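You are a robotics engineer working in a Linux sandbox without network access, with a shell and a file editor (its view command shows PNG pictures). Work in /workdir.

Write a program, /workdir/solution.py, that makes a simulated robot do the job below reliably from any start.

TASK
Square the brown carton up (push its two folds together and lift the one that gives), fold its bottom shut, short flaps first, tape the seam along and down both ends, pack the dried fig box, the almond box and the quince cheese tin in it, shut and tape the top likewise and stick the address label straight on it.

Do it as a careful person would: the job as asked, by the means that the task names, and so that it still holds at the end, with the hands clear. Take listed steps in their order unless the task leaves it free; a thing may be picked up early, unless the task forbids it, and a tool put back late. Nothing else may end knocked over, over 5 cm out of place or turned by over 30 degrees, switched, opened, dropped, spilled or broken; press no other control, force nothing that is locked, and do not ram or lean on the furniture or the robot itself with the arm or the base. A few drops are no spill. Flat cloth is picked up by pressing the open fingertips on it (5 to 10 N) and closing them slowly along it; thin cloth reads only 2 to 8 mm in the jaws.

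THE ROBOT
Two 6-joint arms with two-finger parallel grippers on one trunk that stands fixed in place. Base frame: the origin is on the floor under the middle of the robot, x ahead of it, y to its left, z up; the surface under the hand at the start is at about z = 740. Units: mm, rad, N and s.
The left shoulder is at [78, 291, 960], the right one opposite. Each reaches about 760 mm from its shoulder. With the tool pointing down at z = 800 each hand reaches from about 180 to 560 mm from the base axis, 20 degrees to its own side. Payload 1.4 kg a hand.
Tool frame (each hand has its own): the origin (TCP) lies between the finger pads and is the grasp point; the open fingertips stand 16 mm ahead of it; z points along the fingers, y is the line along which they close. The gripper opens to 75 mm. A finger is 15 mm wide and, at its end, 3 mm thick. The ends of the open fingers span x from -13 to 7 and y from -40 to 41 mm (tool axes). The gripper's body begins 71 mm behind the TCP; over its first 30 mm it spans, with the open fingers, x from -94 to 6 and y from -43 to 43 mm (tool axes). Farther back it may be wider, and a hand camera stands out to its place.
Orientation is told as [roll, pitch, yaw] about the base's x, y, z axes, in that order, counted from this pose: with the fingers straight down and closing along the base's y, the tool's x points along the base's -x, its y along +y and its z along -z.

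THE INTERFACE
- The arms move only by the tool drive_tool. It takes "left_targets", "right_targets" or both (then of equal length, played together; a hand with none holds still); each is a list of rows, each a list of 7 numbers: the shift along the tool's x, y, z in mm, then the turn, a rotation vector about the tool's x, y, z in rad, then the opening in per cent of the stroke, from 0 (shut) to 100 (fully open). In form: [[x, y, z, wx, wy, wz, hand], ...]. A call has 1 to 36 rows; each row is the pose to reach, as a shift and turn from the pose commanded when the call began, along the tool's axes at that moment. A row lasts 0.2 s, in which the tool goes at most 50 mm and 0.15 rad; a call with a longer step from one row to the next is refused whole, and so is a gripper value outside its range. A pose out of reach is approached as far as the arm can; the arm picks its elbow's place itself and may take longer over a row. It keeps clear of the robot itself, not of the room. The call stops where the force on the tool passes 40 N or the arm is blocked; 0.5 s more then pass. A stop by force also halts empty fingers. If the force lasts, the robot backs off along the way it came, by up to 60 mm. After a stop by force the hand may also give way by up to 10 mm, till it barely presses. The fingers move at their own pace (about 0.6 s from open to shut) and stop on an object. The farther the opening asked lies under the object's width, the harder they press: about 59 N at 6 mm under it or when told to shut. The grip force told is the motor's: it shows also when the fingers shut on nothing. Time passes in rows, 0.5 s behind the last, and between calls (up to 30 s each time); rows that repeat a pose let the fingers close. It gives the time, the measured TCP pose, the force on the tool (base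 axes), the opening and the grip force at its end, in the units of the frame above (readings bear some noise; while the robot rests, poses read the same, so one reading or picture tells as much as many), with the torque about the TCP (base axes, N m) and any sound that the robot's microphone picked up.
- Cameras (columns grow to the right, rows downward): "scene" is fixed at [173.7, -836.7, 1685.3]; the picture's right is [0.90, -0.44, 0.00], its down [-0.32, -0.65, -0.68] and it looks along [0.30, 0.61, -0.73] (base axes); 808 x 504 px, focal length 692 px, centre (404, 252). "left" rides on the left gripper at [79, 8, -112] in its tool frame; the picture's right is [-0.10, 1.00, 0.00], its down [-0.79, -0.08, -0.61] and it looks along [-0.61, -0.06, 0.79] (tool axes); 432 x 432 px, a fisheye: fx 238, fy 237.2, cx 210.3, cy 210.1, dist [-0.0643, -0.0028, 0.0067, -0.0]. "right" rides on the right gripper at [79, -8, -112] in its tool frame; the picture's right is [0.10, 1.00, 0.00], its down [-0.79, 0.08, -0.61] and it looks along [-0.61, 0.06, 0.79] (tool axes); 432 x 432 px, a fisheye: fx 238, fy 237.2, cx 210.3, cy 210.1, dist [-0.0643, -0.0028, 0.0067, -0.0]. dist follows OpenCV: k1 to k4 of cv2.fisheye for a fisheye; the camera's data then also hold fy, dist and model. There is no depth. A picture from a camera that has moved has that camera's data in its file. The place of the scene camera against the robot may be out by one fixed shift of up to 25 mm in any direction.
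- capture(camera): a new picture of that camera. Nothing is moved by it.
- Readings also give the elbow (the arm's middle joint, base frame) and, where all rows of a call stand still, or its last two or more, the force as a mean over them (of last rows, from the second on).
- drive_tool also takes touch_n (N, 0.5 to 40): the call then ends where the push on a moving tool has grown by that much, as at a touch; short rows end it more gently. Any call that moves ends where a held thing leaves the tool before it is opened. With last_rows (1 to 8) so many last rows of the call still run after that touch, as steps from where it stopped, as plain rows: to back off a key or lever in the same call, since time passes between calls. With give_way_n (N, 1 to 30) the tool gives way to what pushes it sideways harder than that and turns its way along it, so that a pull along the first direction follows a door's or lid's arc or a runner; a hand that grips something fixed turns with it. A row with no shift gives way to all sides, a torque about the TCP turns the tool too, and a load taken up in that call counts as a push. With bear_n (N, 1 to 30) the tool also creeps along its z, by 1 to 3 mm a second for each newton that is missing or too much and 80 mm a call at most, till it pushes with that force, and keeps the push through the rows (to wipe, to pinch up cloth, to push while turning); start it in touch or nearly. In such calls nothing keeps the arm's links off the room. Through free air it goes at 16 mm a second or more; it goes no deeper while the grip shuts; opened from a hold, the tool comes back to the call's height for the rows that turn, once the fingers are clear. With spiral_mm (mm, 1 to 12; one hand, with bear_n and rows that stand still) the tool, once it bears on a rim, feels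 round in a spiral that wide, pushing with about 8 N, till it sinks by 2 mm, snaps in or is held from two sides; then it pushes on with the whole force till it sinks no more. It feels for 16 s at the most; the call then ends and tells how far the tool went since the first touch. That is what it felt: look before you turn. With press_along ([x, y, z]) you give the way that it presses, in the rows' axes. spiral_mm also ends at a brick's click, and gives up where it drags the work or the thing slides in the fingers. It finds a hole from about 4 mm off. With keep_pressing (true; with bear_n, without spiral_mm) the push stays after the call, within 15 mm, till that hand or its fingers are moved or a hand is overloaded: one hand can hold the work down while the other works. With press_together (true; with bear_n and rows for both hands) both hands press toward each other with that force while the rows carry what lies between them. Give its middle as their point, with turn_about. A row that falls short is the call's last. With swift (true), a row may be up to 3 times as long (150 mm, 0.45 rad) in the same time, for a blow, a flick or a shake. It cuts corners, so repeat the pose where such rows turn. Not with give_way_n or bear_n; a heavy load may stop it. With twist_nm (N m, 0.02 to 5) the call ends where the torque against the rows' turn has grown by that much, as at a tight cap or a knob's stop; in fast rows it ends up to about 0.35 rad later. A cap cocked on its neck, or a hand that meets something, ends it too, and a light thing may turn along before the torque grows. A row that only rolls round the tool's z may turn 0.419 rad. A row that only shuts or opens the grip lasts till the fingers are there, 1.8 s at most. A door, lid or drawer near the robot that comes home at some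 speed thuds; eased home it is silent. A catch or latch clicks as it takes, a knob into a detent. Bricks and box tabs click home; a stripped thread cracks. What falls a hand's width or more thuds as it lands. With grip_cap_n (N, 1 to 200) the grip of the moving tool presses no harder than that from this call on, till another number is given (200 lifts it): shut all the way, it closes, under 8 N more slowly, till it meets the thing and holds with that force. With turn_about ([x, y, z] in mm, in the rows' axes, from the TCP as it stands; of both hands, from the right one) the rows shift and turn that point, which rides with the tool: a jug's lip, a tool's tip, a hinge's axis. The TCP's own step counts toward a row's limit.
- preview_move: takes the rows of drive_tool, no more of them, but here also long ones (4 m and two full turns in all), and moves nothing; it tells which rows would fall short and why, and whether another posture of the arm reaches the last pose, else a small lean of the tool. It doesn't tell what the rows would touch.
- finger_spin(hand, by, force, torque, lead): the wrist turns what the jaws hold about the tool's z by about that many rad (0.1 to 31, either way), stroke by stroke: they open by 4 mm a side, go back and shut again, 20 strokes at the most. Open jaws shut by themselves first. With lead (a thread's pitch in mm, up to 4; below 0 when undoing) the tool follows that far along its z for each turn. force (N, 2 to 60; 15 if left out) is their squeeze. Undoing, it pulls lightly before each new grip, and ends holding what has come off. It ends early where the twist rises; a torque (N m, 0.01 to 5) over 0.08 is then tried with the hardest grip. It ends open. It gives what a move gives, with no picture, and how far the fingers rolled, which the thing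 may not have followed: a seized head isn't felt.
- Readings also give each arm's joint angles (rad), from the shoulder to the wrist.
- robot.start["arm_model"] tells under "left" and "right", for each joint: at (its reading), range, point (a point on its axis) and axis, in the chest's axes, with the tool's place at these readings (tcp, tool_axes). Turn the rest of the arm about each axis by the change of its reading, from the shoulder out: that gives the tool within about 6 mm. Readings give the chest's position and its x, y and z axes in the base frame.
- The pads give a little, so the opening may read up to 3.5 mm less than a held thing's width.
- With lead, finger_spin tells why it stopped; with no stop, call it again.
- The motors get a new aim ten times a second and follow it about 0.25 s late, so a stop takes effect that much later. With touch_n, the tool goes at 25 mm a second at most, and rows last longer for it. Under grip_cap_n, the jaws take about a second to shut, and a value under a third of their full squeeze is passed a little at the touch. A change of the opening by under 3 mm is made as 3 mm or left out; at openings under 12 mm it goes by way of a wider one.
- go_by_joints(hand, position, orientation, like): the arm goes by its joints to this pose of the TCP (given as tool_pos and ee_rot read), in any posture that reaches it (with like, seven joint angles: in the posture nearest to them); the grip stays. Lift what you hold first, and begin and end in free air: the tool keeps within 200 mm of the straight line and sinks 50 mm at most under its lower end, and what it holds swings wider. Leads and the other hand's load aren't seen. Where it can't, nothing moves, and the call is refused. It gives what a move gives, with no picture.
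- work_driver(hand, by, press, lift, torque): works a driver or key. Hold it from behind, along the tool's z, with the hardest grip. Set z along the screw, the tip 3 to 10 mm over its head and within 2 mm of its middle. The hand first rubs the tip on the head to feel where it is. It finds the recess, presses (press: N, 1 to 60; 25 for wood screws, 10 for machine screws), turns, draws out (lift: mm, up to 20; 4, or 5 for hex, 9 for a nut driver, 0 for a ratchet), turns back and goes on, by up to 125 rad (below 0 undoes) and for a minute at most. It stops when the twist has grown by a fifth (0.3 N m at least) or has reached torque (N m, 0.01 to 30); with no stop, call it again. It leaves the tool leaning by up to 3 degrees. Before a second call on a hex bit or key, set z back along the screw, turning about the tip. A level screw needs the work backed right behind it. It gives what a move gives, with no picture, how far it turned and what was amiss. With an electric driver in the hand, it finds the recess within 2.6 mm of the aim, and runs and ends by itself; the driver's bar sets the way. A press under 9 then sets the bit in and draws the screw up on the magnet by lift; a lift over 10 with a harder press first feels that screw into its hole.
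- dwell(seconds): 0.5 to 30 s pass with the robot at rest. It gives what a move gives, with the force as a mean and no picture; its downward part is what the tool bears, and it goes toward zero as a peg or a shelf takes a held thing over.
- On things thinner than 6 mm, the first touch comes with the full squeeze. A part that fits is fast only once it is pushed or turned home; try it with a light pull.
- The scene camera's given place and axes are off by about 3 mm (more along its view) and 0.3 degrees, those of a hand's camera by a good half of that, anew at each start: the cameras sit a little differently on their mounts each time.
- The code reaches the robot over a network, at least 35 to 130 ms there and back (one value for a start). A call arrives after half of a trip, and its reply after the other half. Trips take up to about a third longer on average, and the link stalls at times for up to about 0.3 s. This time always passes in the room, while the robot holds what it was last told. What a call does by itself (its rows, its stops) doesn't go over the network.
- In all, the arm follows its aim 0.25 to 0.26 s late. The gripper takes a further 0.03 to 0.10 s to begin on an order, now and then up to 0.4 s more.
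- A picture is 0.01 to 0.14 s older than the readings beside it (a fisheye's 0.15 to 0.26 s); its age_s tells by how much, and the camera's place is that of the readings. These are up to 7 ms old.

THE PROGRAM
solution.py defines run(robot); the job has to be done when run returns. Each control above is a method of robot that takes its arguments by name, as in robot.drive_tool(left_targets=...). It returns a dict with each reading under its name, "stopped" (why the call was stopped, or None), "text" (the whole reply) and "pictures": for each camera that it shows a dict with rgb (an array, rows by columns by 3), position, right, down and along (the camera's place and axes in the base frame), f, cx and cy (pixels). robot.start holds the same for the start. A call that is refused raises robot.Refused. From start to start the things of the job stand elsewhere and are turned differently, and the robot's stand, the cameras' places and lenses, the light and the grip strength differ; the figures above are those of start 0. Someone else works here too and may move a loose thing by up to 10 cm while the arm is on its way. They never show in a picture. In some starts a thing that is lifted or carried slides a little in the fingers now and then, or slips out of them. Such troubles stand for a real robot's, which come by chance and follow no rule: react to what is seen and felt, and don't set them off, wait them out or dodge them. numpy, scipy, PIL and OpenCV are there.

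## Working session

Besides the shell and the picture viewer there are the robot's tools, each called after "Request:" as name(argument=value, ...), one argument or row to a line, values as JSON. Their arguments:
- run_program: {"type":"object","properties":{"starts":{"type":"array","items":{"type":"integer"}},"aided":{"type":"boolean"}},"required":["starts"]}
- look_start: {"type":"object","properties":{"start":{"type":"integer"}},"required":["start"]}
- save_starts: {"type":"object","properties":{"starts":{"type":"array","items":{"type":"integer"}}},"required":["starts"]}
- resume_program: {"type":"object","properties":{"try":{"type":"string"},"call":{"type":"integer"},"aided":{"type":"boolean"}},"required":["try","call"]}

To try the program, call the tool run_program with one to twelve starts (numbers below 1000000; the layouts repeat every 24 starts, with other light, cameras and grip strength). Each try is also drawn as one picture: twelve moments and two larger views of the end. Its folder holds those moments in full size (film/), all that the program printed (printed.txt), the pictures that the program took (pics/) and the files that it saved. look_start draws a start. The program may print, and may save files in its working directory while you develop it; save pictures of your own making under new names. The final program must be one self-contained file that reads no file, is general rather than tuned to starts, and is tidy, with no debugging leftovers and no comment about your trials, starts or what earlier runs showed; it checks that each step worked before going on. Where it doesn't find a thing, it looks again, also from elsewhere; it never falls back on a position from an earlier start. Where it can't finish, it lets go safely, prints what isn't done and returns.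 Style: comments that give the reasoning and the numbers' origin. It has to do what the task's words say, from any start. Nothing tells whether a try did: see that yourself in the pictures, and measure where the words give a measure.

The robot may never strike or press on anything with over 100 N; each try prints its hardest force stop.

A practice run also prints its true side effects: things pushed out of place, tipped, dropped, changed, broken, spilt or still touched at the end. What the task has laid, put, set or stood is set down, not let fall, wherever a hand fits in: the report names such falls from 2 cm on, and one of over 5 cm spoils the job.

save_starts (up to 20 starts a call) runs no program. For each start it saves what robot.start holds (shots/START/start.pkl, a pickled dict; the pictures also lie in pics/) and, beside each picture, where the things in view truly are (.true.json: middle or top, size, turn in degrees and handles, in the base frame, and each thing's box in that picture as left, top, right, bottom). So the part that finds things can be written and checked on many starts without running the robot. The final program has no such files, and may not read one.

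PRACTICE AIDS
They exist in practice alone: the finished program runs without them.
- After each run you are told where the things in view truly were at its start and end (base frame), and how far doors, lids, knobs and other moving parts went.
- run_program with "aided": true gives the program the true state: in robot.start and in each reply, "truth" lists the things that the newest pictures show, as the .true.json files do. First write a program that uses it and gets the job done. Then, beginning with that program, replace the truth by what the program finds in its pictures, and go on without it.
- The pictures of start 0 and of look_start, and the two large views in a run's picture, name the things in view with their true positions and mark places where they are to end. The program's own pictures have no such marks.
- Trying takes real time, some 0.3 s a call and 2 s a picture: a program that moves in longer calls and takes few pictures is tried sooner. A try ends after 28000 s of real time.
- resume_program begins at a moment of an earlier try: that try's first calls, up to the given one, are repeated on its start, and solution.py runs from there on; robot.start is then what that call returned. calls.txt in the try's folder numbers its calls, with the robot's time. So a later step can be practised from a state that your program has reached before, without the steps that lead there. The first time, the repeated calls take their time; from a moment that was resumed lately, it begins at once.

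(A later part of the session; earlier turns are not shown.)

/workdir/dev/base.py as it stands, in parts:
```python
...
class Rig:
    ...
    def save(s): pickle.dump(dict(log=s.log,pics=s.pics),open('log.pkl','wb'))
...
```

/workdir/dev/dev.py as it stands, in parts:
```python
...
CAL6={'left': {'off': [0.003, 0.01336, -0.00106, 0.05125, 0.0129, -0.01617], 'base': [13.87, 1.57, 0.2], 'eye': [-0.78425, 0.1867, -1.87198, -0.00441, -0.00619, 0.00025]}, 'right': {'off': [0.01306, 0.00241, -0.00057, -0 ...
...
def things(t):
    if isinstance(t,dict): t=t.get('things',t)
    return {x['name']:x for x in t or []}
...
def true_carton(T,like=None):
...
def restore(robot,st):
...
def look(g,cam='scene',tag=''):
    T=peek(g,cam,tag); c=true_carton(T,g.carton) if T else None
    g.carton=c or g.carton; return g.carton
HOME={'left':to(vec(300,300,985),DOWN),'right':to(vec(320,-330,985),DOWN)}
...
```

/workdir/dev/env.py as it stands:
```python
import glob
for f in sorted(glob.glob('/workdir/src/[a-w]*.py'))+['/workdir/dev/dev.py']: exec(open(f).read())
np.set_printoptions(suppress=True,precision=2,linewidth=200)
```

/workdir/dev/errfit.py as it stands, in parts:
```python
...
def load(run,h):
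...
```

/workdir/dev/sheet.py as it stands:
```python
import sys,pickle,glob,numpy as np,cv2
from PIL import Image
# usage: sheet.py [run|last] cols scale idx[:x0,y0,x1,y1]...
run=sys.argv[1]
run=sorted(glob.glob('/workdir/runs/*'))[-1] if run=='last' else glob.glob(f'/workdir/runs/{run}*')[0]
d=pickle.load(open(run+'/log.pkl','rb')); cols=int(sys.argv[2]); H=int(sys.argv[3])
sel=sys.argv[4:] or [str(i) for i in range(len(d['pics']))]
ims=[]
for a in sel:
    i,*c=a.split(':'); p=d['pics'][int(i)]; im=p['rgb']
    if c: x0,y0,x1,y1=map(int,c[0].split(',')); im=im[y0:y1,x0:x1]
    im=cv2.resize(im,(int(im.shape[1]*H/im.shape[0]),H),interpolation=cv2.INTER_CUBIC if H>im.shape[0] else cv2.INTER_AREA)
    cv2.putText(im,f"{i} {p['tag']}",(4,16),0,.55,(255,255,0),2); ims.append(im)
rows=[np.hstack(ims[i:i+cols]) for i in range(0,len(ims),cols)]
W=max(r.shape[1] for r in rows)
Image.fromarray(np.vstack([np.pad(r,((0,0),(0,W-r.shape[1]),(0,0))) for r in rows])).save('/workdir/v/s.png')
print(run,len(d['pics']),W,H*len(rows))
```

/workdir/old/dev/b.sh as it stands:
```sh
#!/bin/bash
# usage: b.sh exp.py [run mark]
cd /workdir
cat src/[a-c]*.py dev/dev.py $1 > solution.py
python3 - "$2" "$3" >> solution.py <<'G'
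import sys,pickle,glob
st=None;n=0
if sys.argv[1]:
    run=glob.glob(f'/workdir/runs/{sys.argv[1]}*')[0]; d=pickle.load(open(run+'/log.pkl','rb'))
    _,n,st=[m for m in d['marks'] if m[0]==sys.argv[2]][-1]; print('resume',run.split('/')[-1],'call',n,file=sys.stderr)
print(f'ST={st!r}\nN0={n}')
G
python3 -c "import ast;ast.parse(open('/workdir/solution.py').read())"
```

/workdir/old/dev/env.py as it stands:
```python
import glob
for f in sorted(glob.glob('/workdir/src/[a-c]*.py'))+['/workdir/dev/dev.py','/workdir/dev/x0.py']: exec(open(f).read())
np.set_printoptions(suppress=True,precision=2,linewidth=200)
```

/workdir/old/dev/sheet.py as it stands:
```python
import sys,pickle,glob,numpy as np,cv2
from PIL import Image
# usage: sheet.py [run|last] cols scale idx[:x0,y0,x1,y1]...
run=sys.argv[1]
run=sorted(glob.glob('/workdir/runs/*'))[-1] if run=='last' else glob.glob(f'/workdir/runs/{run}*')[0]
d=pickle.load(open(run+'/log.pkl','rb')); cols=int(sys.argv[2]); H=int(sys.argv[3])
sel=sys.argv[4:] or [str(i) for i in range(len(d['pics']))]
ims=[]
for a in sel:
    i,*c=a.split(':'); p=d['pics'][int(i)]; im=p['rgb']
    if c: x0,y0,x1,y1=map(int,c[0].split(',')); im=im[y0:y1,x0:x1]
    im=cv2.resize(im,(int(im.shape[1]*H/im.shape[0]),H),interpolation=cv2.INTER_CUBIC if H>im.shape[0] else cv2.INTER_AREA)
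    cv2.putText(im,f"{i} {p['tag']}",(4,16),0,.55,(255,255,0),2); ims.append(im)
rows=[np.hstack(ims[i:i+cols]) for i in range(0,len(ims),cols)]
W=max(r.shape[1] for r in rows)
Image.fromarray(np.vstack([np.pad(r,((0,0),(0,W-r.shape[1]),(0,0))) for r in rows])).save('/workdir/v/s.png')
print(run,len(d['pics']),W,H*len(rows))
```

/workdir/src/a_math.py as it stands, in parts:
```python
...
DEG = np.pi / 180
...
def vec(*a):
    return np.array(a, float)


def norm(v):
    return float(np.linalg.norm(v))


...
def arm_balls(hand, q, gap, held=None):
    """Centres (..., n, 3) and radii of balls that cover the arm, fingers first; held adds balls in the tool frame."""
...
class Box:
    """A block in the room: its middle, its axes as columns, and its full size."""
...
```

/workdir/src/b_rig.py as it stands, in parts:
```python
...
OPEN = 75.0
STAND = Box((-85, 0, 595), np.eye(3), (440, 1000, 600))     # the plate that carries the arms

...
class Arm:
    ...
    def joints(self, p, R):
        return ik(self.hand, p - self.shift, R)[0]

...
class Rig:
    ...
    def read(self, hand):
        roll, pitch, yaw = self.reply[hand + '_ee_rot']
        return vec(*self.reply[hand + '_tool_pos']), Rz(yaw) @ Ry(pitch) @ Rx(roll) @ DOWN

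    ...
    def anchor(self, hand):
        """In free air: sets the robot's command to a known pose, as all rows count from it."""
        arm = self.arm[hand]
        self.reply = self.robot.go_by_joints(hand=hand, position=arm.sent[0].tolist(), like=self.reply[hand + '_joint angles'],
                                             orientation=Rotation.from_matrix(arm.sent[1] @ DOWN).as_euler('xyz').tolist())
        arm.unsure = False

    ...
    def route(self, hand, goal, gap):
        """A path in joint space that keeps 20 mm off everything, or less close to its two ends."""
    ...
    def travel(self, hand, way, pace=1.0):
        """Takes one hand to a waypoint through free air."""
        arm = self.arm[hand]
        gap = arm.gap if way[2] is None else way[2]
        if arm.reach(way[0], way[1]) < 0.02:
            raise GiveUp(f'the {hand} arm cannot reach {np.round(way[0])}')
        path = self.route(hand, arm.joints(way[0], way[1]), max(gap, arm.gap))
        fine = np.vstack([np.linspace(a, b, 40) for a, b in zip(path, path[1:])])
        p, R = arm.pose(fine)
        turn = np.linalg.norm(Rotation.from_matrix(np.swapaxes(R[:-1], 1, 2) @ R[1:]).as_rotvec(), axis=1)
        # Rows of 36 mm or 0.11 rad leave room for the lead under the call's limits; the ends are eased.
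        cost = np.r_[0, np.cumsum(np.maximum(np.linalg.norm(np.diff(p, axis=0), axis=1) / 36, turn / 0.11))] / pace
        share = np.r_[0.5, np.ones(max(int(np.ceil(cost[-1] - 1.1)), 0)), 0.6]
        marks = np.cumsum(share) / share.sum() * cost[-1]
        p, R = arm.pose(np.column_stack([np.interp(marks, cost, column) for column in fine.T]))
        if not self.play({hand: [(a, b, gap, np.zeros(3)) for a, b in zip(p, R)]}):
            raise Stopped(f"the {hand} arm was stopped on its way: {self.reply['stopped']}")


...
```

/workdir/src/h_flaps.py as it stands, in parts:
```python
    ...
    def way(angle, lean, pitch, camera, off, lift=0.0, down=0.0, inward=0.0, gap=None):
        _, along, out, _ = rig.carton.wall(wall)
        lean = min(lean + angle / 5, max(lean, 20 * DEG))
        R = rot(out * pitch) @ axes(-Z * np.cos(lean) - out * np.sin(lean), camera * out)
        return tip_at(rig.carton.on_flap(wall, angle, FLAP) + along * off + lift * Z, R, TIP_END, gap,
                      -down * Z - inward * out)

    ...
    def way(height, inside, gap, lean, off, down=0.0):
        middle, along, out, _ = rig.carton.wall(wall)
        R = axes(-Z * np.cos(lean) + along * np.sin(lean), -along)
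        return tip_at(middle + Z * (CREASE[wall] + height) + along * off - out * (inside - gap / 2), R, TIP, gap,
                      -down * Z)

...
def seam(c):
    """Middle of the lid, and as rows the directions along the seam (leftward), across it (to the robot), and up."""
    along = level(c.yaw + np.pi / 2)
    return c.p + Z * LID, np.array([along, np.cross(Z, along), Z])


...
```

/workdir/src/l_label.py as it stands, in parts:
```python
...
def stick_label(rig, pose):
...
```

View /workdir/v/s.png

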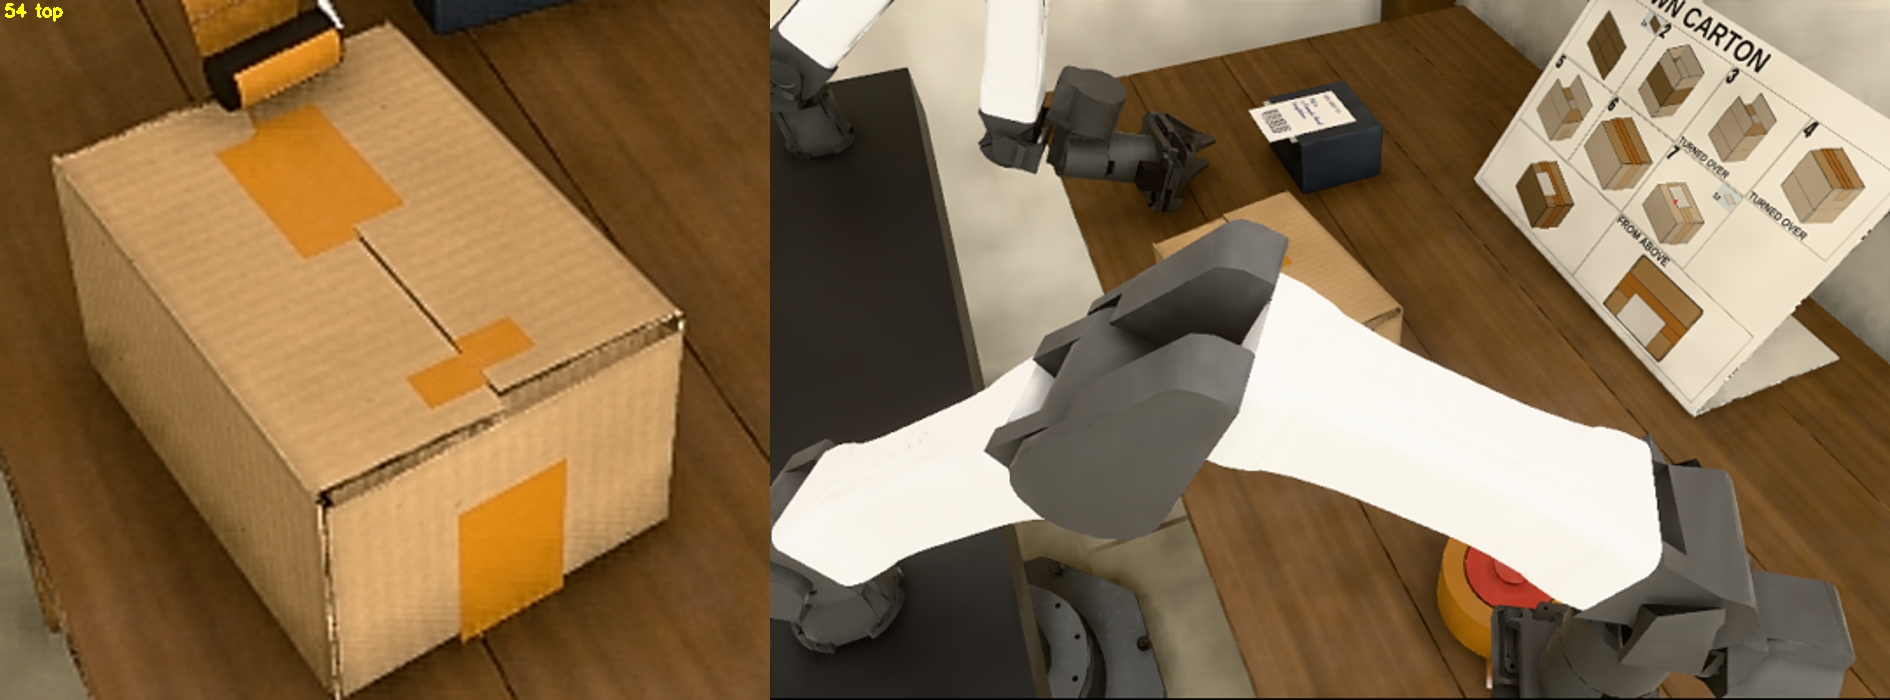

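```bash
cd /workdir && python3 - <<'E'
exec(open('/workdir/dev/env.py').read())
for run in ('040','041','042','050','051','052','057'):
  d=pickle.load(open(f'/workdir/runs/{run}_start6/log.pkl','rb')); print(run)
  for i,p in enumerate(d['pics']):
    T=things(p['truth']); t=T.get('red tape gun')
    if t and t['tilt']>40:
        c=true_carton(T) ; 
        if c is None: continue
        c=c if c.R[2,2]>0 else c
        mid,S=seam(c); P,R=p['at']['right']
        print('  ',i,p['tag'],'tilt',t['tilt'],'yaw',round(t['yaw']-c.yaw/DEG,1),'centre',(S@(vec(*t['centre'])-mid)).round(),'handle',(S@(vec(*t['handles'][0])-mid)).round(),'tool z',(S@R[:,2]/DEG).round(1),[k for k in t if k not in('name','centre','size','yaw','tilt','foot_top_z','box','handles')])
E
```

```text
040
   1 ready tilt 90 yaw -64.3 centre [-195.    2.   87.] handle [-179.    2.  180.] tool z [  0.4 -56.8  -7.6] []
   2 wall tilt 89 yaw -233.3 centre [-175.    6.   76.] handle [-159.    4.  170.] tool z [  0.4 -56.6  -8.7] []
   3 up tilt 89 yaw -231.3 centre [-175.    6.  126.] handle [-159.    4.  220.] tool z [  0.1 -56.6  -8.9] []
   4 top tilt 82 yaw -182.3 centre [-170.   24.   71.] handle [-154.    9.  164.] tool z [ -5.3 -54.8 -15.7] []
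   5 top tilt 82 yaw -182.3 centre [-170.   24.   71.] handle [-154.    9.  164.] tool z [ -5.3 -54.8 -15.7] []
041
   0 edge tilt 94 yaw 65.7 centre [-135.   -7.  146.] handle [-131.   -1.  240.] tool z [  4.2 -56.5  -8.5] []
   1 top tilt 95 yaw -45.3 centre [-91.   0. 157.] handle [-67.   9. 249.] tool z [ -0.8 -56.8  -7.8] []
   2 let go tilt 95 yaw -45.4 centre [-91.   1. 157.] handle [-67.   8. 249.] tool z [ -0.7 -56.8  -7.8] []
   3 top tilt 92 yaw -85.4 centre [174.   0. 137.] handle [259.   7. 178.] tool z [ -6.4 -56.7  -5.5] []
   4 rehold tilt 92 yaw -85.5 centre [175.   0. 136.] handle [260.   7. 178.] tool z [ -6.3 -56.7  -5.5] []
   5 wall tilt 100 yaw -81.4 centre [217.   1. 107.] handle [307.  11. 139.] tool z [ -6.1 -56.7   5.3] []
   6 cut tilt 106 yaw -74.4 centre [190.  15. 126.] handle [271.  32. 174.] tool z [ -2.5 -56.1  11.4] []
   7 cut tilt 107 yaw -63.4 centre [174.  38.  97.] handle [243.  63. 156.] tool z [  2.6 -55.2  15.2] []
   8 cut tilt 93 yaw 65.2 centre [-192.  -31.    1.] handle [-247.   -3.   74.] tool z [30.3 48.6 -1.9] []
   9 away tilt 91 yaw 66.0 centre [-226.   47.   67.] handle [-277.   70.  143.] tool z [27.4 50.2 -3.3] []
042
   0 wall tilt 90 yaw -84.4 centre [248.   3.  32.] handle [343.  11.  35.] tool z [ -7.4 -56.8  -2.2] []
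   1 cut-62 tilt 92 yaw -83.3 centre [226.  -0.  58.] handle [317.   9.  84.] tool z [ -6.2 -56.9  -2.9] []
   2 cut-52 tilt 94 yaw -82.4 centre [205.   0.  77.] handle [289.  10. 120.] tool z [ -5.6 -56.9  -3.3] []
   3 cut-44 tilt 95 yaw -80.2 centre [187.   4.  89.] handle [263.  15. 143.] tool z [ -4.  -57.1  -3.3] []
   4 cut-36 tilt 96 yaw -77.2 centre [169.   4.  97.] handle [238.  16. 161.] tool z [ -2.9 -57.1  -3.7] []
050
   3 ready tilt 95 yaw -1.1 centre [-199.    1.   80.] handle [-181.    9.  174.] tool z [  0.2 -57.3   0.8] []
   4 edge tilt 96 yaw -4.1 centre [-162.    7.  150.] handle [-144.   17.  243.] tool z [ -1.1 -57.2   2.6] []
   5 let go tilt 82 yaw -125.0 centre [-145.    4.   82.] handle [-112.   -7.  171.] tool z [  2.2 -56.1 -11.5] []
   6 top tilt 90 yaw -87.9 centre [20. 79. 74.] handle [115.  83.  63.] tool z [ -1.3 -57.3  -0.4] []
   7 wall tilt 89 yaw -86.9 centre [61. 81. 42.] handle [151.  85.  10.] tool z [ -0.4 -57.3   0.2] []
   8 wall tilt 89 yaw -87.0 centre [61. 81. 42.] handle [151.  85.  10.] tool z [ -0.4 -57.3   0.2] []
   9 cut tilt 93 yaw -79.9 centre [-119.   69.   79.] handle [-59.  77. 152.] tool z [  3.8 -57.2  -0.6] []
   10 away tilt 93 yaw -76.8 centre [-117.   71.   83.] handle [-61.  81. 159.] tool z [  5.3 -57.   -0.1] []
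   11 held tilt 93 yaw -76.8 centre [-117.   71.   83.] handle [-61.  81. 159.] tool z [  5.3 -57.   -0.1] []
051
   0 3.5 tilt 90 yaw -164.1 centre [-171.    6.   78.] handle [-153.    4.  172.] tool z [  0.  -57.3  -0.4] []
   1 3.5 off tilt 90 yaw -53.1 centre [-201.    4.  118.] handle [-184.    5.  211.] tool z [ -0.4 -57.3   0.2] []
   2 4.5 tilt 90 yaw -177.1 centre [-171.    6.   77.] handle [-154.    5.  171.] tool z [  0.1 -57.3  -0.6] []
   3 4.5 off tilt 90 yaw -65.1 centre [-201.    4.  117.] handle [-183.    5.  210.] tool z [ -0.4 -57.3   0.2] []
   4 6 tilt 90 yaw -142.1 centre [-171.    4.   78.] handle [-153.    4.  171.] tool z [  0.3 -57.3  -0.4] []
   5 6 off tilt 90 yaw -101.1 centre [-201.    5.  116.] handle [-182.    4.  209.] tool z [ -0.1 -57.3  -0.2] []
   6 8 tilt 89 yaw -142.1 centre [-169.    5.   77.] handle [-152.    4.  170.] tool z [  0.4 -57.3  -0.6] []
   7 8 off tilt 90 yaw -113.1 centre [-201.    5.  115.] handle [-183.    5.  208.] tool z [ -0.2 -57.3  -0.3] []
052
   13 ready tilt 93 yaw -1.6 centre [-197.    2.   84.] handle [-180.    8.  177.] tool z [  0.2 -57.3   0.9] []
   14 edge tilt 95 yaw 3.4 centre [-154.    7.  153.] handle [-137.   16.  246.] tool z [  0.8 -57.2   2.7] []
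   15 top tilt 90 yaw -87.6 centre [229.  -0.  69.] handle [324.   3.  57.] tool z [  0.4 -57.3  -0.3] []
   16 beside tilt 90 yaw -87.6 centre [230.  -0.  69.] handle [325.   4.  57.] tool z [  0.4 -57.3  -0.2] []
   17 wall tilt 90 yaw -83.9 centre [262.  11.   4.] handle [355.  20. -11.] tool z [  2.8 -57.2  -0.3] []
   18 wall tilt 90 yaw -83.9 centre [262.  11.   4.] handle [355.  20. -11.] tool z [  2.8 -57.2  -0.3] []
   19 cut tilt 89 yaw -86.8 centre [283.   7.  74.] handle [376.  12.  57.] tool z [  0.4 -57.3  -0.7] []
   20 held tilt 89 yaw -86.9 centre [283.   8.  75.] handle [376.  12.  58.] tool z [  0.3 -57.3  -0.7] []
   21 left end tilt 94 yaw -90.9 centre [276.  79.  37.] handle [364.  77.  74.] tool z [ -2.2 -57.3   0.2] []
   22 top tilt 94 yaw -90.9 centre [276.  79.  37.] handle [364.  76.  74.] tool z [ -2.3 -57.2   0.2] []
   23 right end tilt 83 yaw -123.9 centre [243. 115.  46.] handle [300.  81. 115.] tool z [-13.7 -55.6   3.1] []
057
   52 ready tilt 96 yaw -3.0 centre [-197.    6.   79.] handle [-179.   16.  171.] tool z [  0.3 -57.3   0.1] []
   53 edge tilt 99 yaw 8.1 centre [-151.    2.  153.] handle [-136.   17.  245.] tool z [  0.6 -57.2   2.6] []
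   54 top tilt 90 yaw -83.9 centre [233.  -3.  71.] handle [326.   6.  60.] tool z [  0.4 -57.3  -0.2] []
   55 beside tilt 90 yaw -83.9 centre [233.  -3.  71.] handle [327.   7.  60.] tool z [  0.4 -57.3  -0.1] []
   56 wall tilt 92 yaw -83.7 centre [257.  -2.  15.] handle [352.   9.   7.] tool z [  0.3 -57.3   0.9] []
   57 wall tilt 92 yaw -83.7 centre [257.  -2.  15.] handle [352.   9.   7.] tool z [  0.3 -57.3   0.9] []
   58 cut tilt 95 yaw -80.6 centre [172.   7.  74.] handle [239.  16. 140.] tool z [  0.3 -57.3  -0.2] []
```

```bash
cd /workdir
cat > dev/ovl.py <<'E'
exec(open('/workdir/dev/env.py').read())
import sys
from PIL import Image
def project(c,P):
    M=np.array([c['right'],c['down'],c['along']]); v=(np.atleast_2d(P)-c['position'])@M.T
    if 'dist' not in c: return v[:,:2]/v[:,2:]*c['f']+[c['cx'],c['cy']],v[:,2]
    r=np.hypot(v[:,0],v[:,1]); t=np.arctan2(r,v[:,2]); k=c['dist']; t2=t*t
    td=t*(1+t2*(k[0]+t2*(k[1]+t2*(k[2]+t2*k[3]))))
    return v[:,:2]*(td/np.maximum(r,1e-9))[:,None]*[c['f'],c['fy']]+[c['cx'],c['cy']],np.linalg.norm(v,axis=1)
ims=[]
for a in sys.argv[1:]:
    run,i=a.split(':'); p=pickle.load(open(glob.glob(f'/workdir/runs/{run}*')[0]+'/log.pkl','rb'))['pics'][int(i)]
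    im=cv2.resize(cv2.convertScaleAbs(p['rgb'],alpha=1.6,beta=10),None,fx=2,fy=2)
    C,r=arm_balls('right',p['q']['right'],22); uv,d=project(p,C+CAL6['right']['base'])
    for u,dd,rr in list(zip(uv,d,r))[-13:]: cv2.circle(im,tuple((u*2).astype(int)),int(2*p['f']*rr/dd),(0,255,0),1)
    for z in (895,):
        uv,_=project(p,np.array([(135,y,z) for y in range(-500,501,20)]))
        for u in uv: cv2.circle(im,tuple((u*2).astype(int)),2,(255,0,0),-1)
    ims.append(im[:,:900])
Image.fromarray(np.hstack(ims)).save('/workdir/v/s.png')
E
python3 dev/ovl.py 057:56 057:54
```

```text
(no output)
```

View /workdir/v/s.png

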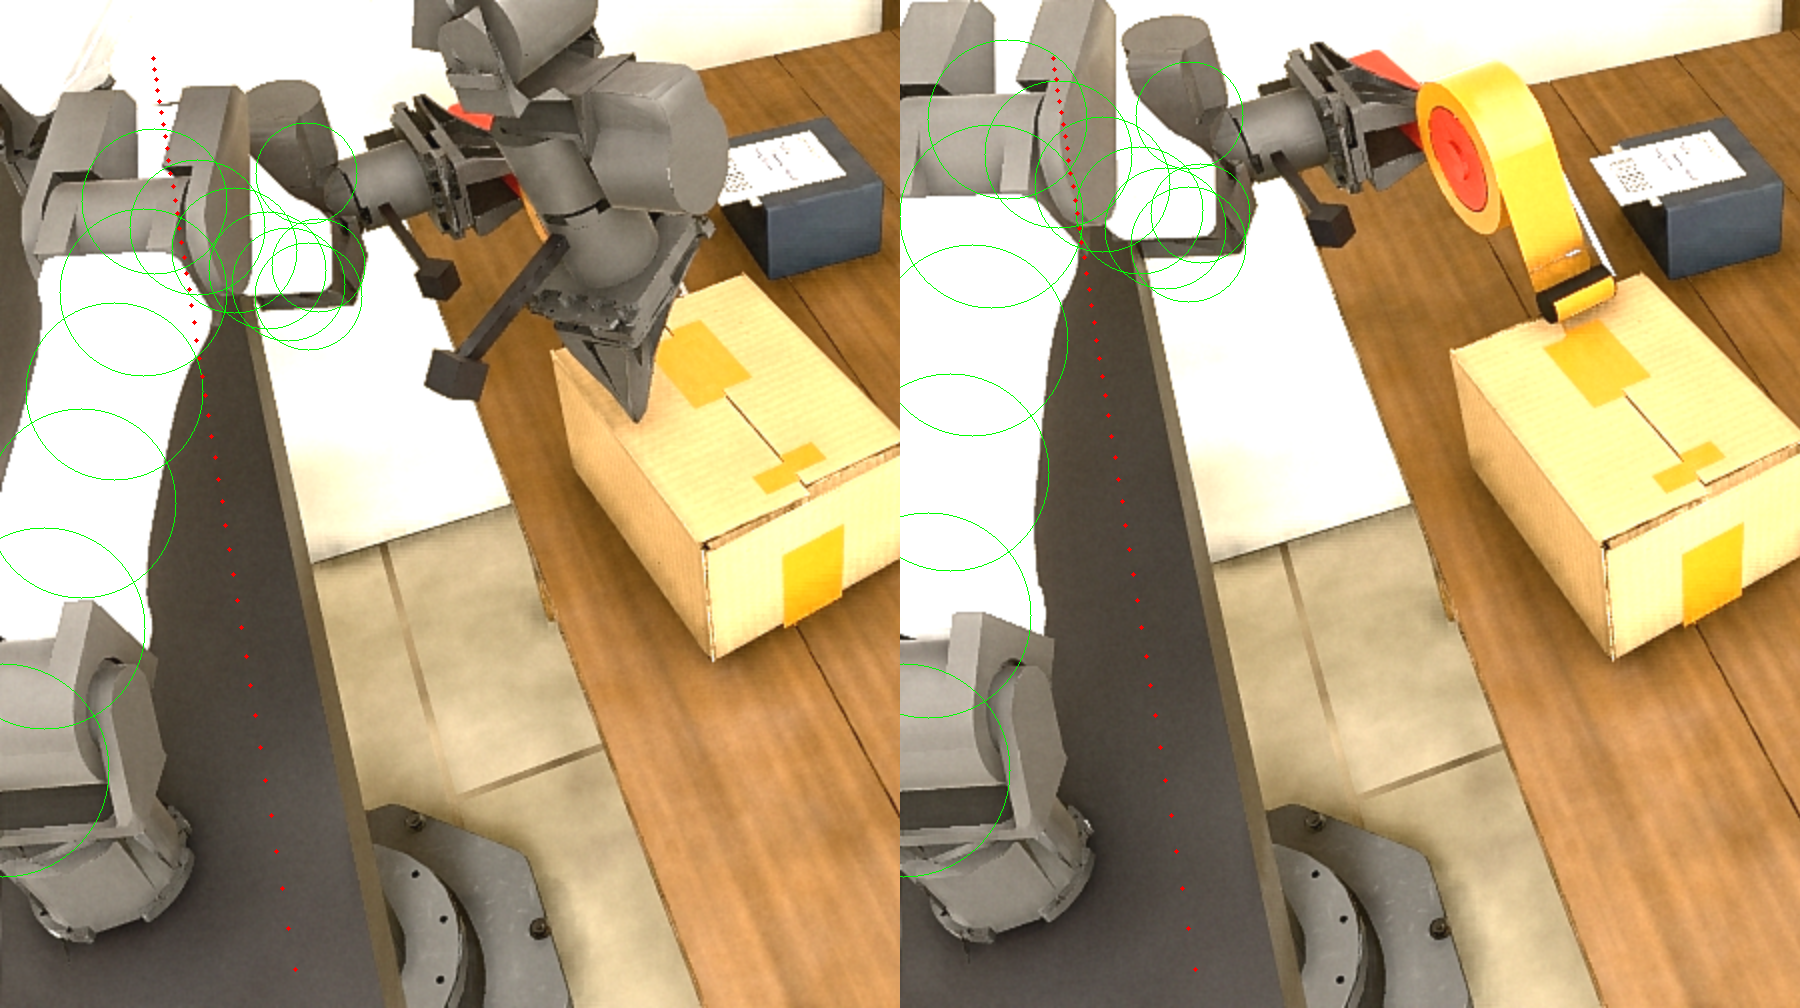

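```bash
cd /workdir && python3 - <<'E'
s=open('src/b_rig.py').read()
s=s.replace("STAND = Box((-85, 0, 595), np.eye(3), (440, 1000, 600))","STAND = Box((-50, 0, 600), np.eye(3), (450, 1000, 600))")
s=s.replace("""        path = self.route(hand, arm.joints(way[0], way[1]), max(gap, arm.gap))
""","""        if arm.unsure:
            self.anchor(hand)
        arm.trim = np.zeros(6)
        path = self.route(hand, arm.joints(way[0], way[1]), max(gap, arm.gap))
""")
open('src/b_rig.py','w').write(s)
E
cat > dev/y9.py <<'E'
def exp(robot,st):
    g=restore(robot,st); g.travel('right',HOME['right']); g.travel('left',HOME['left']); look(g,'left')
    stick_label(g,(vec(595,200,815),0))
E
dev/B dev/y9.py 053 taped 200 | grep -v "None$"; python3 - <<'E'
import json,glob
print({t['foot_top_z'][0] for f in glob.glob('/workdir/shots/*/pics/*.true.json') for t in json.load(open(f))['things'] if 'box' in t['name'] or 'tin' in t['name']})
import pickle
for s in (0,1,2,3,5,9,13,17):
    st=pickle.load(open(f'/workdir/shots/{s}/start.pkl','rb')); p=st['pictures']['scene']; print(s,st['chest position'],st['left_tool_pos'],st['right_tool_pos'],p['position'].round(),round(p['f']),p['rgb'].shape,round(st['pictures']['left']['f']),st['pictures']['left'].get('dist'))
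E
```

```text
label 0.7002346829516959 20.0 [0.0, 1]
   !! t=15 apart 405 reach {'l': 0.23} obst {'l': -11}
   !! t=17 apart 406 reach {'l': 0.33} obst {'l': -6}
   !! t=18 apart 401 reach {'l': 0.34} obst {'l': -2}
== mark peeled call 11 t=23
== mark over call 16 t=34
== mark laid call 20 t=40
(0.05909792589522289, 51.339761491563124) (0.10514707965451708, 180.19000000000005)
   !! t=40 apart 72 reach {'r': 0.06} obst {'r': 165}
   !! t=43 apart 72 reach {'r': 0.06} obst {'r': 177}
   !! t=44 apart 70 reach {'r': 0.08} obst {'r': 145}
   !! t=58 apart 379 reach {'r': 0.11} obst {'r': 144}
   !! t=62 apart 359 reach {'r': 0.11} obst {'r': 144}
{740.0}
0 [-0.0, -0.2, 960.1] [288.6, 166.8, 991.0] [320.0, -92.8, 955.6] [ 174. -837. 1685.] 692 (504, 808, 3) 238 [-0.0643 -0.0028  0.0067 -0.    ]
1 [-0.1, 0.0, 960.1] [245.5, 484.5, 985.8] [310.9, -124.6, 956.2] [  93.   75. 1733.] 630 (504, 808, 3) 238 [-0.0643 -0.0028  0.0067 -0.    ]
2 [-0.0, 0.1, 959.9] [256.3, 472.3, 998.6] [260.5, -87.7, 1020.1] [  86. -579. 1334.] 692 (504, 808, 3) 238 [-0.0643 -0.0028  0.0067 -0.    ]
3 [-0.1, -0.1, 960.1] [311.0, 116.8, 955.8] [343.2, -192.6, 959.3] [ 302.   68. 1701.] 671 (504, 808, 3) 238 [-0.0643 -0.0028  0.0067 -0.    ]
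5 [0.0, -0.1, 960.0] [255.5, 472.8, 955.2] [310.5, -112.9, 980.3] [ 230.  502. 1654.] 642 (504, 808, 3) 238 [-0.0643 -0.0028  0.0067 -0.    ]
9 [-0.0, -0.1, 960.0] [257.1, 471.7, 996.1] [300.3, -143.5, 1020.3] [ 263.  602. 1594.] 692 (504, 808, 3) 238 [-0.0643 -0.0028  0.0067 -0.    ]
13 [0.0, 0.1, 960.0] [260.2, 471.4, 953.7] [312.2, -123.0, 982.2] [ 222. -669. 1346.] 596 (504, 808, 3) 238 [-0.0643 -0.0028  0.0067 -0.    ]
17 [0.1, -0.0, 960.1] [255.4, 468.3, 1018.8] [354.2, -173.3, 955.4] [ 115.  472. 1629.] 692 (504, 808, 3) 238 [-0.0643 -0.0028  0.0067 -0.    ]resume 053_start6 call 201
```

```bash
cd /workdir && ls && wc -l src/*.py dev/*.py solution.py && cat dev/y9.py && cat dev/b.sh dev/B
```

```text
dev
old
pics
runs
shots
solution.py
src
start0
v
   220 src/a_math.py
   354 src/b_rig.py
    77 src/c_model.py
   187 src/h_flaps.py
   144 src/i_tape.py
    69 src/j_turn.py
    78 src/k_pack.py
    70 src/l_label.py
   165 dev/base.py
     1 dev/cal6.py
    59 dev/calfit.py
     3 dev/common.py
   169 dev/dev.py
     3 dev/dry.py
    18 dev/e1.py
    24 dev/e2.py
    27 dev/e3.py
    20 dev/e4.py
    14 dev/e5.py
    19 dev/e6.py
    11 dev/e7.py
    10 dev/e8.py
     3 dev/env.py
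    41 dev/errfit.py
    35 dev/fake.py
    29 dev/lay.py
    23 dev/ov.py
    20 dev/ovl.py
    90 dev/rig2.py
    27 dev/search_tape.py
    17 dev/sheet.py
    17 dev/t1.py
     7 dev/t2.py
   240 dev/x0.py
     7 dev/x1.py
     5 dev/x2.py
    20 dev/x3.py
    16 dev/x4.py
    14 dev/x5.py
    15 dev/x6.py
     9 dev/x7.py
    26 dev/x8.py
    11 dev/y1.py
    13 dev/y2.py
    22 dev/y3.py
    11 dev/y4.py
    29 dev/y5.py
    16 dev/y6.py
     3 dev/y7.py
    16 dev/y8.py
     3 dev/y9.py
  1373 solution.py
  3900 total
def exp(robot,st):
    g=restore(robot,st); g.travel('right',HOME['right']); g.travel('left',HOME['left']); look(g,'left')
    stick_label(g,(vec(595,200,815),0))
#!/bin/bash
# usage: b.sh exp.py [run mark]
cd /workdir
cat src/[a-cf-w]*.py dev/dev.py $1 > solution.py
python3 - "$2" "$3" >> solution.py <<'G'
import sys,pickle,glob
st=None;n=0
if sys.argv[1]:
    run=glob.glob(f'/workdir/runs/{sys.argv[1]}*')[0]; d=pickle.load(open(run+'/log.pkl','rb'))
    _,n,st=[m for m in d['marks'] if m[0]==sys.argv[2]][-1]; print('resume',run.split('/')[-1],'call',n,file=sys.stderr)
print(f'ST={st!r}\nN0={n}')
G
python3 -c "import ast;ast.parse(open('/workdir/solution.py').read())"
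#!/bin/bash
cd /workdir; dev/b.sh $1 $2 $3 && python3 dev/fake.py 2>&1 | cut -c1-200 | tail -${4:-40}
```

Request:
resume_program(
  try="053_start6",
  call=201,
  aided=true,
)

```text
start 6: the program ran to its end; ended at 531 s after 53 calls; force stops 0; side effects: none; picture: runs/058_start6/film.png
truly, at the start (base frame, mm): dried fig box middle [353.0, 113.0, 758.0], turned -84.0 degrees; brown carton inside top [440.0, -55.0, 818.0], turned -90.0 degrees; almond box middle [417.0, 288.0, 757.0], turned -80.0 degrees; quince cheese tin middle [385.0, -385.0, 762.0], turned -90.0 degrees; address label middle [595.0, 200.0, 815.0], turned -90.0 degrees; brown carton back bottom flap middle [396.0, -205.0, 751.0], turned to 0.0 degrees (shut 90.0, open 0.0); brown carton right bottom flap middle [400.0, -235.0, 744.0], turned to -0.0 degrees (shut 90.0, open 0.0); brown carton back wall middle [490.0, -205.0, 751.0], turned to 178.0 degrees (shut 90.0, open 0.0); brown carton front bottom flap middle [396.0, -55.0, 742.0], turned to 0.0 degrees (shut 90.0, open 0.0); brown carton right wall middle [490.0, -235.0, 744.0], turned to 2.0 degrees (shut 90.0, open 0.0); brown carton left bottom flap middle [400.0, -25.0, 748.0], turned to 0.0 degrees (shut 90.0, open 0.0); brown carton left wall middle [490.0, -25.0, 748.0], turned to 2.0 degrees (shut 90.0, open 0.0); brown carton back top flap middle [584.0, -205.0, 751.0], turned to 0.0 degrees (shut 90.0, open 0.0); brown carton right top flap middle [580.0, -235.0, 744.0], turned to -0.0 degrees (shut 90.0, open 0.0); label feeder middle [621.0, 200.0, 777.0], turned -90.0 degrees; brown carton front top flap middle [584.0, -55.0, 742.0], turned to 0.0 degrees (shut 90.0, open 0.0)
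truly, at the end (base frame, mm): brown carton middle [367.0, -135.0, 871.0], turned -79.0 degrees; dried fig box middle [418.0, 396.0, 758.0], turned 10.0 degrees; brown carton inside top [443.0, -121.0, 921.0], turned -79.0 degrees; almond box middle [417.0, 288.0, 757.0], turned -80.0 degrees; quince cheese tin middle [385.0, -386.0, 762.0], turned -91.0 degrees; address label middle [445.0, -122.0, 929.0], turned -169.0 degrees; brown carton right bottom flap middle [457.0, -192.0, 923.0], turned to 90.5 degrees (shut 90.0, open 0.0); brown carton front bottom flap middle [405.0, -128.0, 927.0], turned to 90.3 degrees (shut 90.0, open 0.0); brown carton back bottom flap middle [482.0, -120.0, 927.0], turned to 90.2 degrees (shut 90.0, open 0.0); brown carton right wall middle [463.0, -229.0, 871.0], turned to 87.4 degrees (shut 90.0, open 0.0); brown carton left bottom flap middle [429.0, -57.0, 923.0], turned to 90.0 degrees (shut 90.0, open 0.0); brown carton back wall middle [519.0, -113.0, 871.0], turned to 92.6 degrees (shut 90.0, open 0.0); brown carton right top flap middle [463.0, -229.0, 782.0], turned to -0.0 degrees (shut 90.0, open 0.0); brown carton left wall middle [424.0, -19.0, 871.0], turned to 87.4 degrees (shut 90.0, open 0.0); brown carton front top flap middle [367.0, -135.0, 778.0], turned to -0.0 degrees (shut 90.0, open 0.0); brown carton back top flap middle [518.0, -114.0, 778.0], turned to 2.1 degrees (shut 90.0, open 0.0)
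truly, parts that move: brown carton back bottom flap turns from 90 (shut) to 0 (open) degrees: 0 at the start, 0 to 90.2 on the way, 90.2 at the end; brown carton right bottom flap turns from 90 (shut) to 0 (open) degrees: -0 at the start, -0 to 90.5 on the way, 90.5 at the end; brown carton back wall turns from 90 (shut) to 0 (open) degrees: 178 at the start, 92.6 to 178 on the way, 92.6 at the end; brown carton front bottom flap turns from 90 (shut) to 0 (open) degrees: 0 at the start, 0 to 90.3 on the way, 90.3 at the end; brown carton right wall turns from 90 (shut) to 0 (open) degrees: 2 at the start, 2 to 87.4 on the way, 87.4 at the end; brown carton left bottom flap turns from 90 (shut) to 0 (open) degrees: 0 at the start, 0 to 90.1 on the way, 90 at the end; brown carton left wall turns from 90 (shut) to 0 (open) degrees: 2 at the start, 2 to 87.4 on the way, 87.4 at the end; brown carton back top flap turns from 90 (shut) to 0 (open) degrees: 0 at the start, 0 to 2.3 on the way, 2.1 at the end
```

```bash
cd /workdir && dev/L 200 | tail -60; python3 dev/sheet.py last 5 300
```

```text
   [0 ] c=[ 442 -125  871] yaw 10.6 skew 87 UP n90 l90 f90 r90 LOW n1 l? f? r-0
label 0.7131786765652137 20.0 [0.0, 1]
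   [1 before] {'centre': [595.0, 200.0, 815.0], 'size': [76.0, 114.0, 0.0], 'yaw': -90.0, 'tilt': 0, 'foot_top_z': [814.0, 816.0]}
   [2 at] {'centre': [595.0, 200.0, 815.0], 'size': [76.0, 114.0, 0.0], 'yaw': -90.0, 'tilt': 0, 'foot_top_z': [814.0, 816.0]}
pinch    t=460 l spot [558. 198. 819.] err [ 2.7 -2.3  3.8] [-0.3 -0.5 -0.4] F [-2.9  0.4  2.9] w 0.2
   [3 pinch] {'centre': [596.0, 200.0, 822.0], 'size': [76.0, 114.0, 0.0], 'yaw': -90.0, 'tilt': 0, 'foot_top_z': [815.0, 828.0]}
peel     t=462 l spot [550. 199. 834.] err [-0.2 -0.8 -0.8] [ 0.1  0.  -0.4] F [ 2.6  0.4 -2.7] w 0.2
   [4 peel] {'centre': [587.0, 202.0, 829.0], 'size': [76.0, 114.0, 0.0], 'yaw': -90.0, 'tilt': 14, 'foot_top_z': [815.0, 843.0]}
up       t=465 l spot [505. 199. 916.] err [ 0.5 -0.6  1.3] [-0.1 -0.5 -0.2] F [ 2.6 -1.1 -2.3] w 0.2
   [5 up] {'centre': [535.0, 202.0, 895.0], 'size': [76.0, 114.0, 0.0], 'yaw': -90.0, 'tilt': 34, 'foot_top_z': [866.0, 924.0]}
== mark peeled call 218 t=465
   [6 over] {'centre': [443.0, -130.0, 985.0], 'size': [76.0, 114.0, 0.0], 'yaw': -169.0, 'tilt': 30, 'foot_top_z': [960.0, 1010.0]}
   [7 over] {'centre': [443.0, -130.0, 985.0], 'size': [76.0, 114.0, 0.0], 'yaw': -169.0, 'tilt': 30, 'foot_top_z': [960.0, 1010.0]}
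   [8 over] {'centre': [443.0, -130.0, 985.0], 'size': [76.0, 114.0, 0.0], 'yaw': -169.0, 'tilt': 30, 'foot_top_z': [960.0, 1010.0]}
== mark over call 226 t=478
lay      t=480 l spot [434. -97. 976.] err [-1.9 -0.2 -2.3] [ 0.1  0.2 -0.1] F [ 1.2 -0.1  2.1] w 0.2
   [9 lay 50] {'centre': [443.0, -130.0, 956.0], 'size': [76.0, 114.0, 0.0], 'yaw': -169.0, 'tilt': 30, 'foot_top_z': [930.0, 981.0]}
lay      t=482 l spot [435. -92. 964.] err [-1.   1.1 -2.7] [ 0.1  0.1 -0.3] F [ 1.4 -1.2  1.7] w 0.2
   [10 lay 38] {'centre': [444.0, -128.0, 949.0], 'size': [76.0, 114.0, 0.0], 'yaw': -169.0, 'tilt': 23, 'foot_top_z': [929.0, 969.0]}
lay      t=483 l spot [434. -88. 953.] err [-0.6  1.2 -1.7] [ 0.1  0.2 -0.2] F [ 0.8 -0.9  2.7] w 0.2
   [11 lay 26] {'centre': [444.0, -126.0, 943.0], 'size': [76.0, 114.0, 0.0], 'yaw': -169.0, 'tilt': 16, 'foot_top_z': [929.0, 958.0]}
lay      t=485 l spot [434. -86. 941.] err [-1.   1.1 -1.5] [ 0.1  0.3 -0.1] F [-0.7 -0.3  2.9] w 0.2
   [12 lay 14] {'centre': [444.0, -124.0, 938.0], 'size': [76.0, 114.0, 0.0], 'yaw': -169.0, 'tilt': 9, 'foot_top_z': [929.0, 946.0]}
== mark laid call 234 t=485
(0.0603085437686659, 51.33976149156004) (0.10637138975918181, 180.19000000000005)
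dab      t=492 r spot [ 448. -160.  933.] err [ 0.1 -0.6  6. ] [-0.1 -0.1  0.3] F [ 6.  -2.4 14.9] w 44.8
   [13 dab] {'centre': [444.0, -124.0, 937.0], 'size': [76.0, 114.0, 0.0], 'yaw': -169.0, 'tilt': 11, 'foot_top_z': [929.0, 946.0]}
   [14 open] {'centre': [443.0, -123.0, 935.0], 'size': [76.0, 114.0, 0.0], 'yaw': -169.0, 'tilt': 6, 'foot_top_z': [929.0, 940.0]}
out      t=497 l spot [423. -26. 957.] err [-0.4  1.1 -1.5] [0.2 0.1 0.1] F [ 2.7 -2.8 -1.8] w 10.2
   [15 out] {'centre': [443.0, -123.0, 929.0], 'size': [76.0, 114.0, 0.0], 'yaw': -169.0, 'tilt': 1, 'foot_top_z': [929.0, 930.0]}
   [16 done] {'centre': [445.0, -122.0, 929.0], 'size': [76.0, 114.0, 0.0], 'yaw': -169.0, 'tilt': 0, 'foot_top_z': [929.0, 929.0]}
   [17 done] {'centre': [445.0, -122.0, 929.0], 'size': [76.0, 114.0, 0.0], 'yaw': -169.0, 'tilt': 0, 'foot_top_z': [929.0, 929.0]}
/workdir/runs/058_start6 18 1680 1200
```

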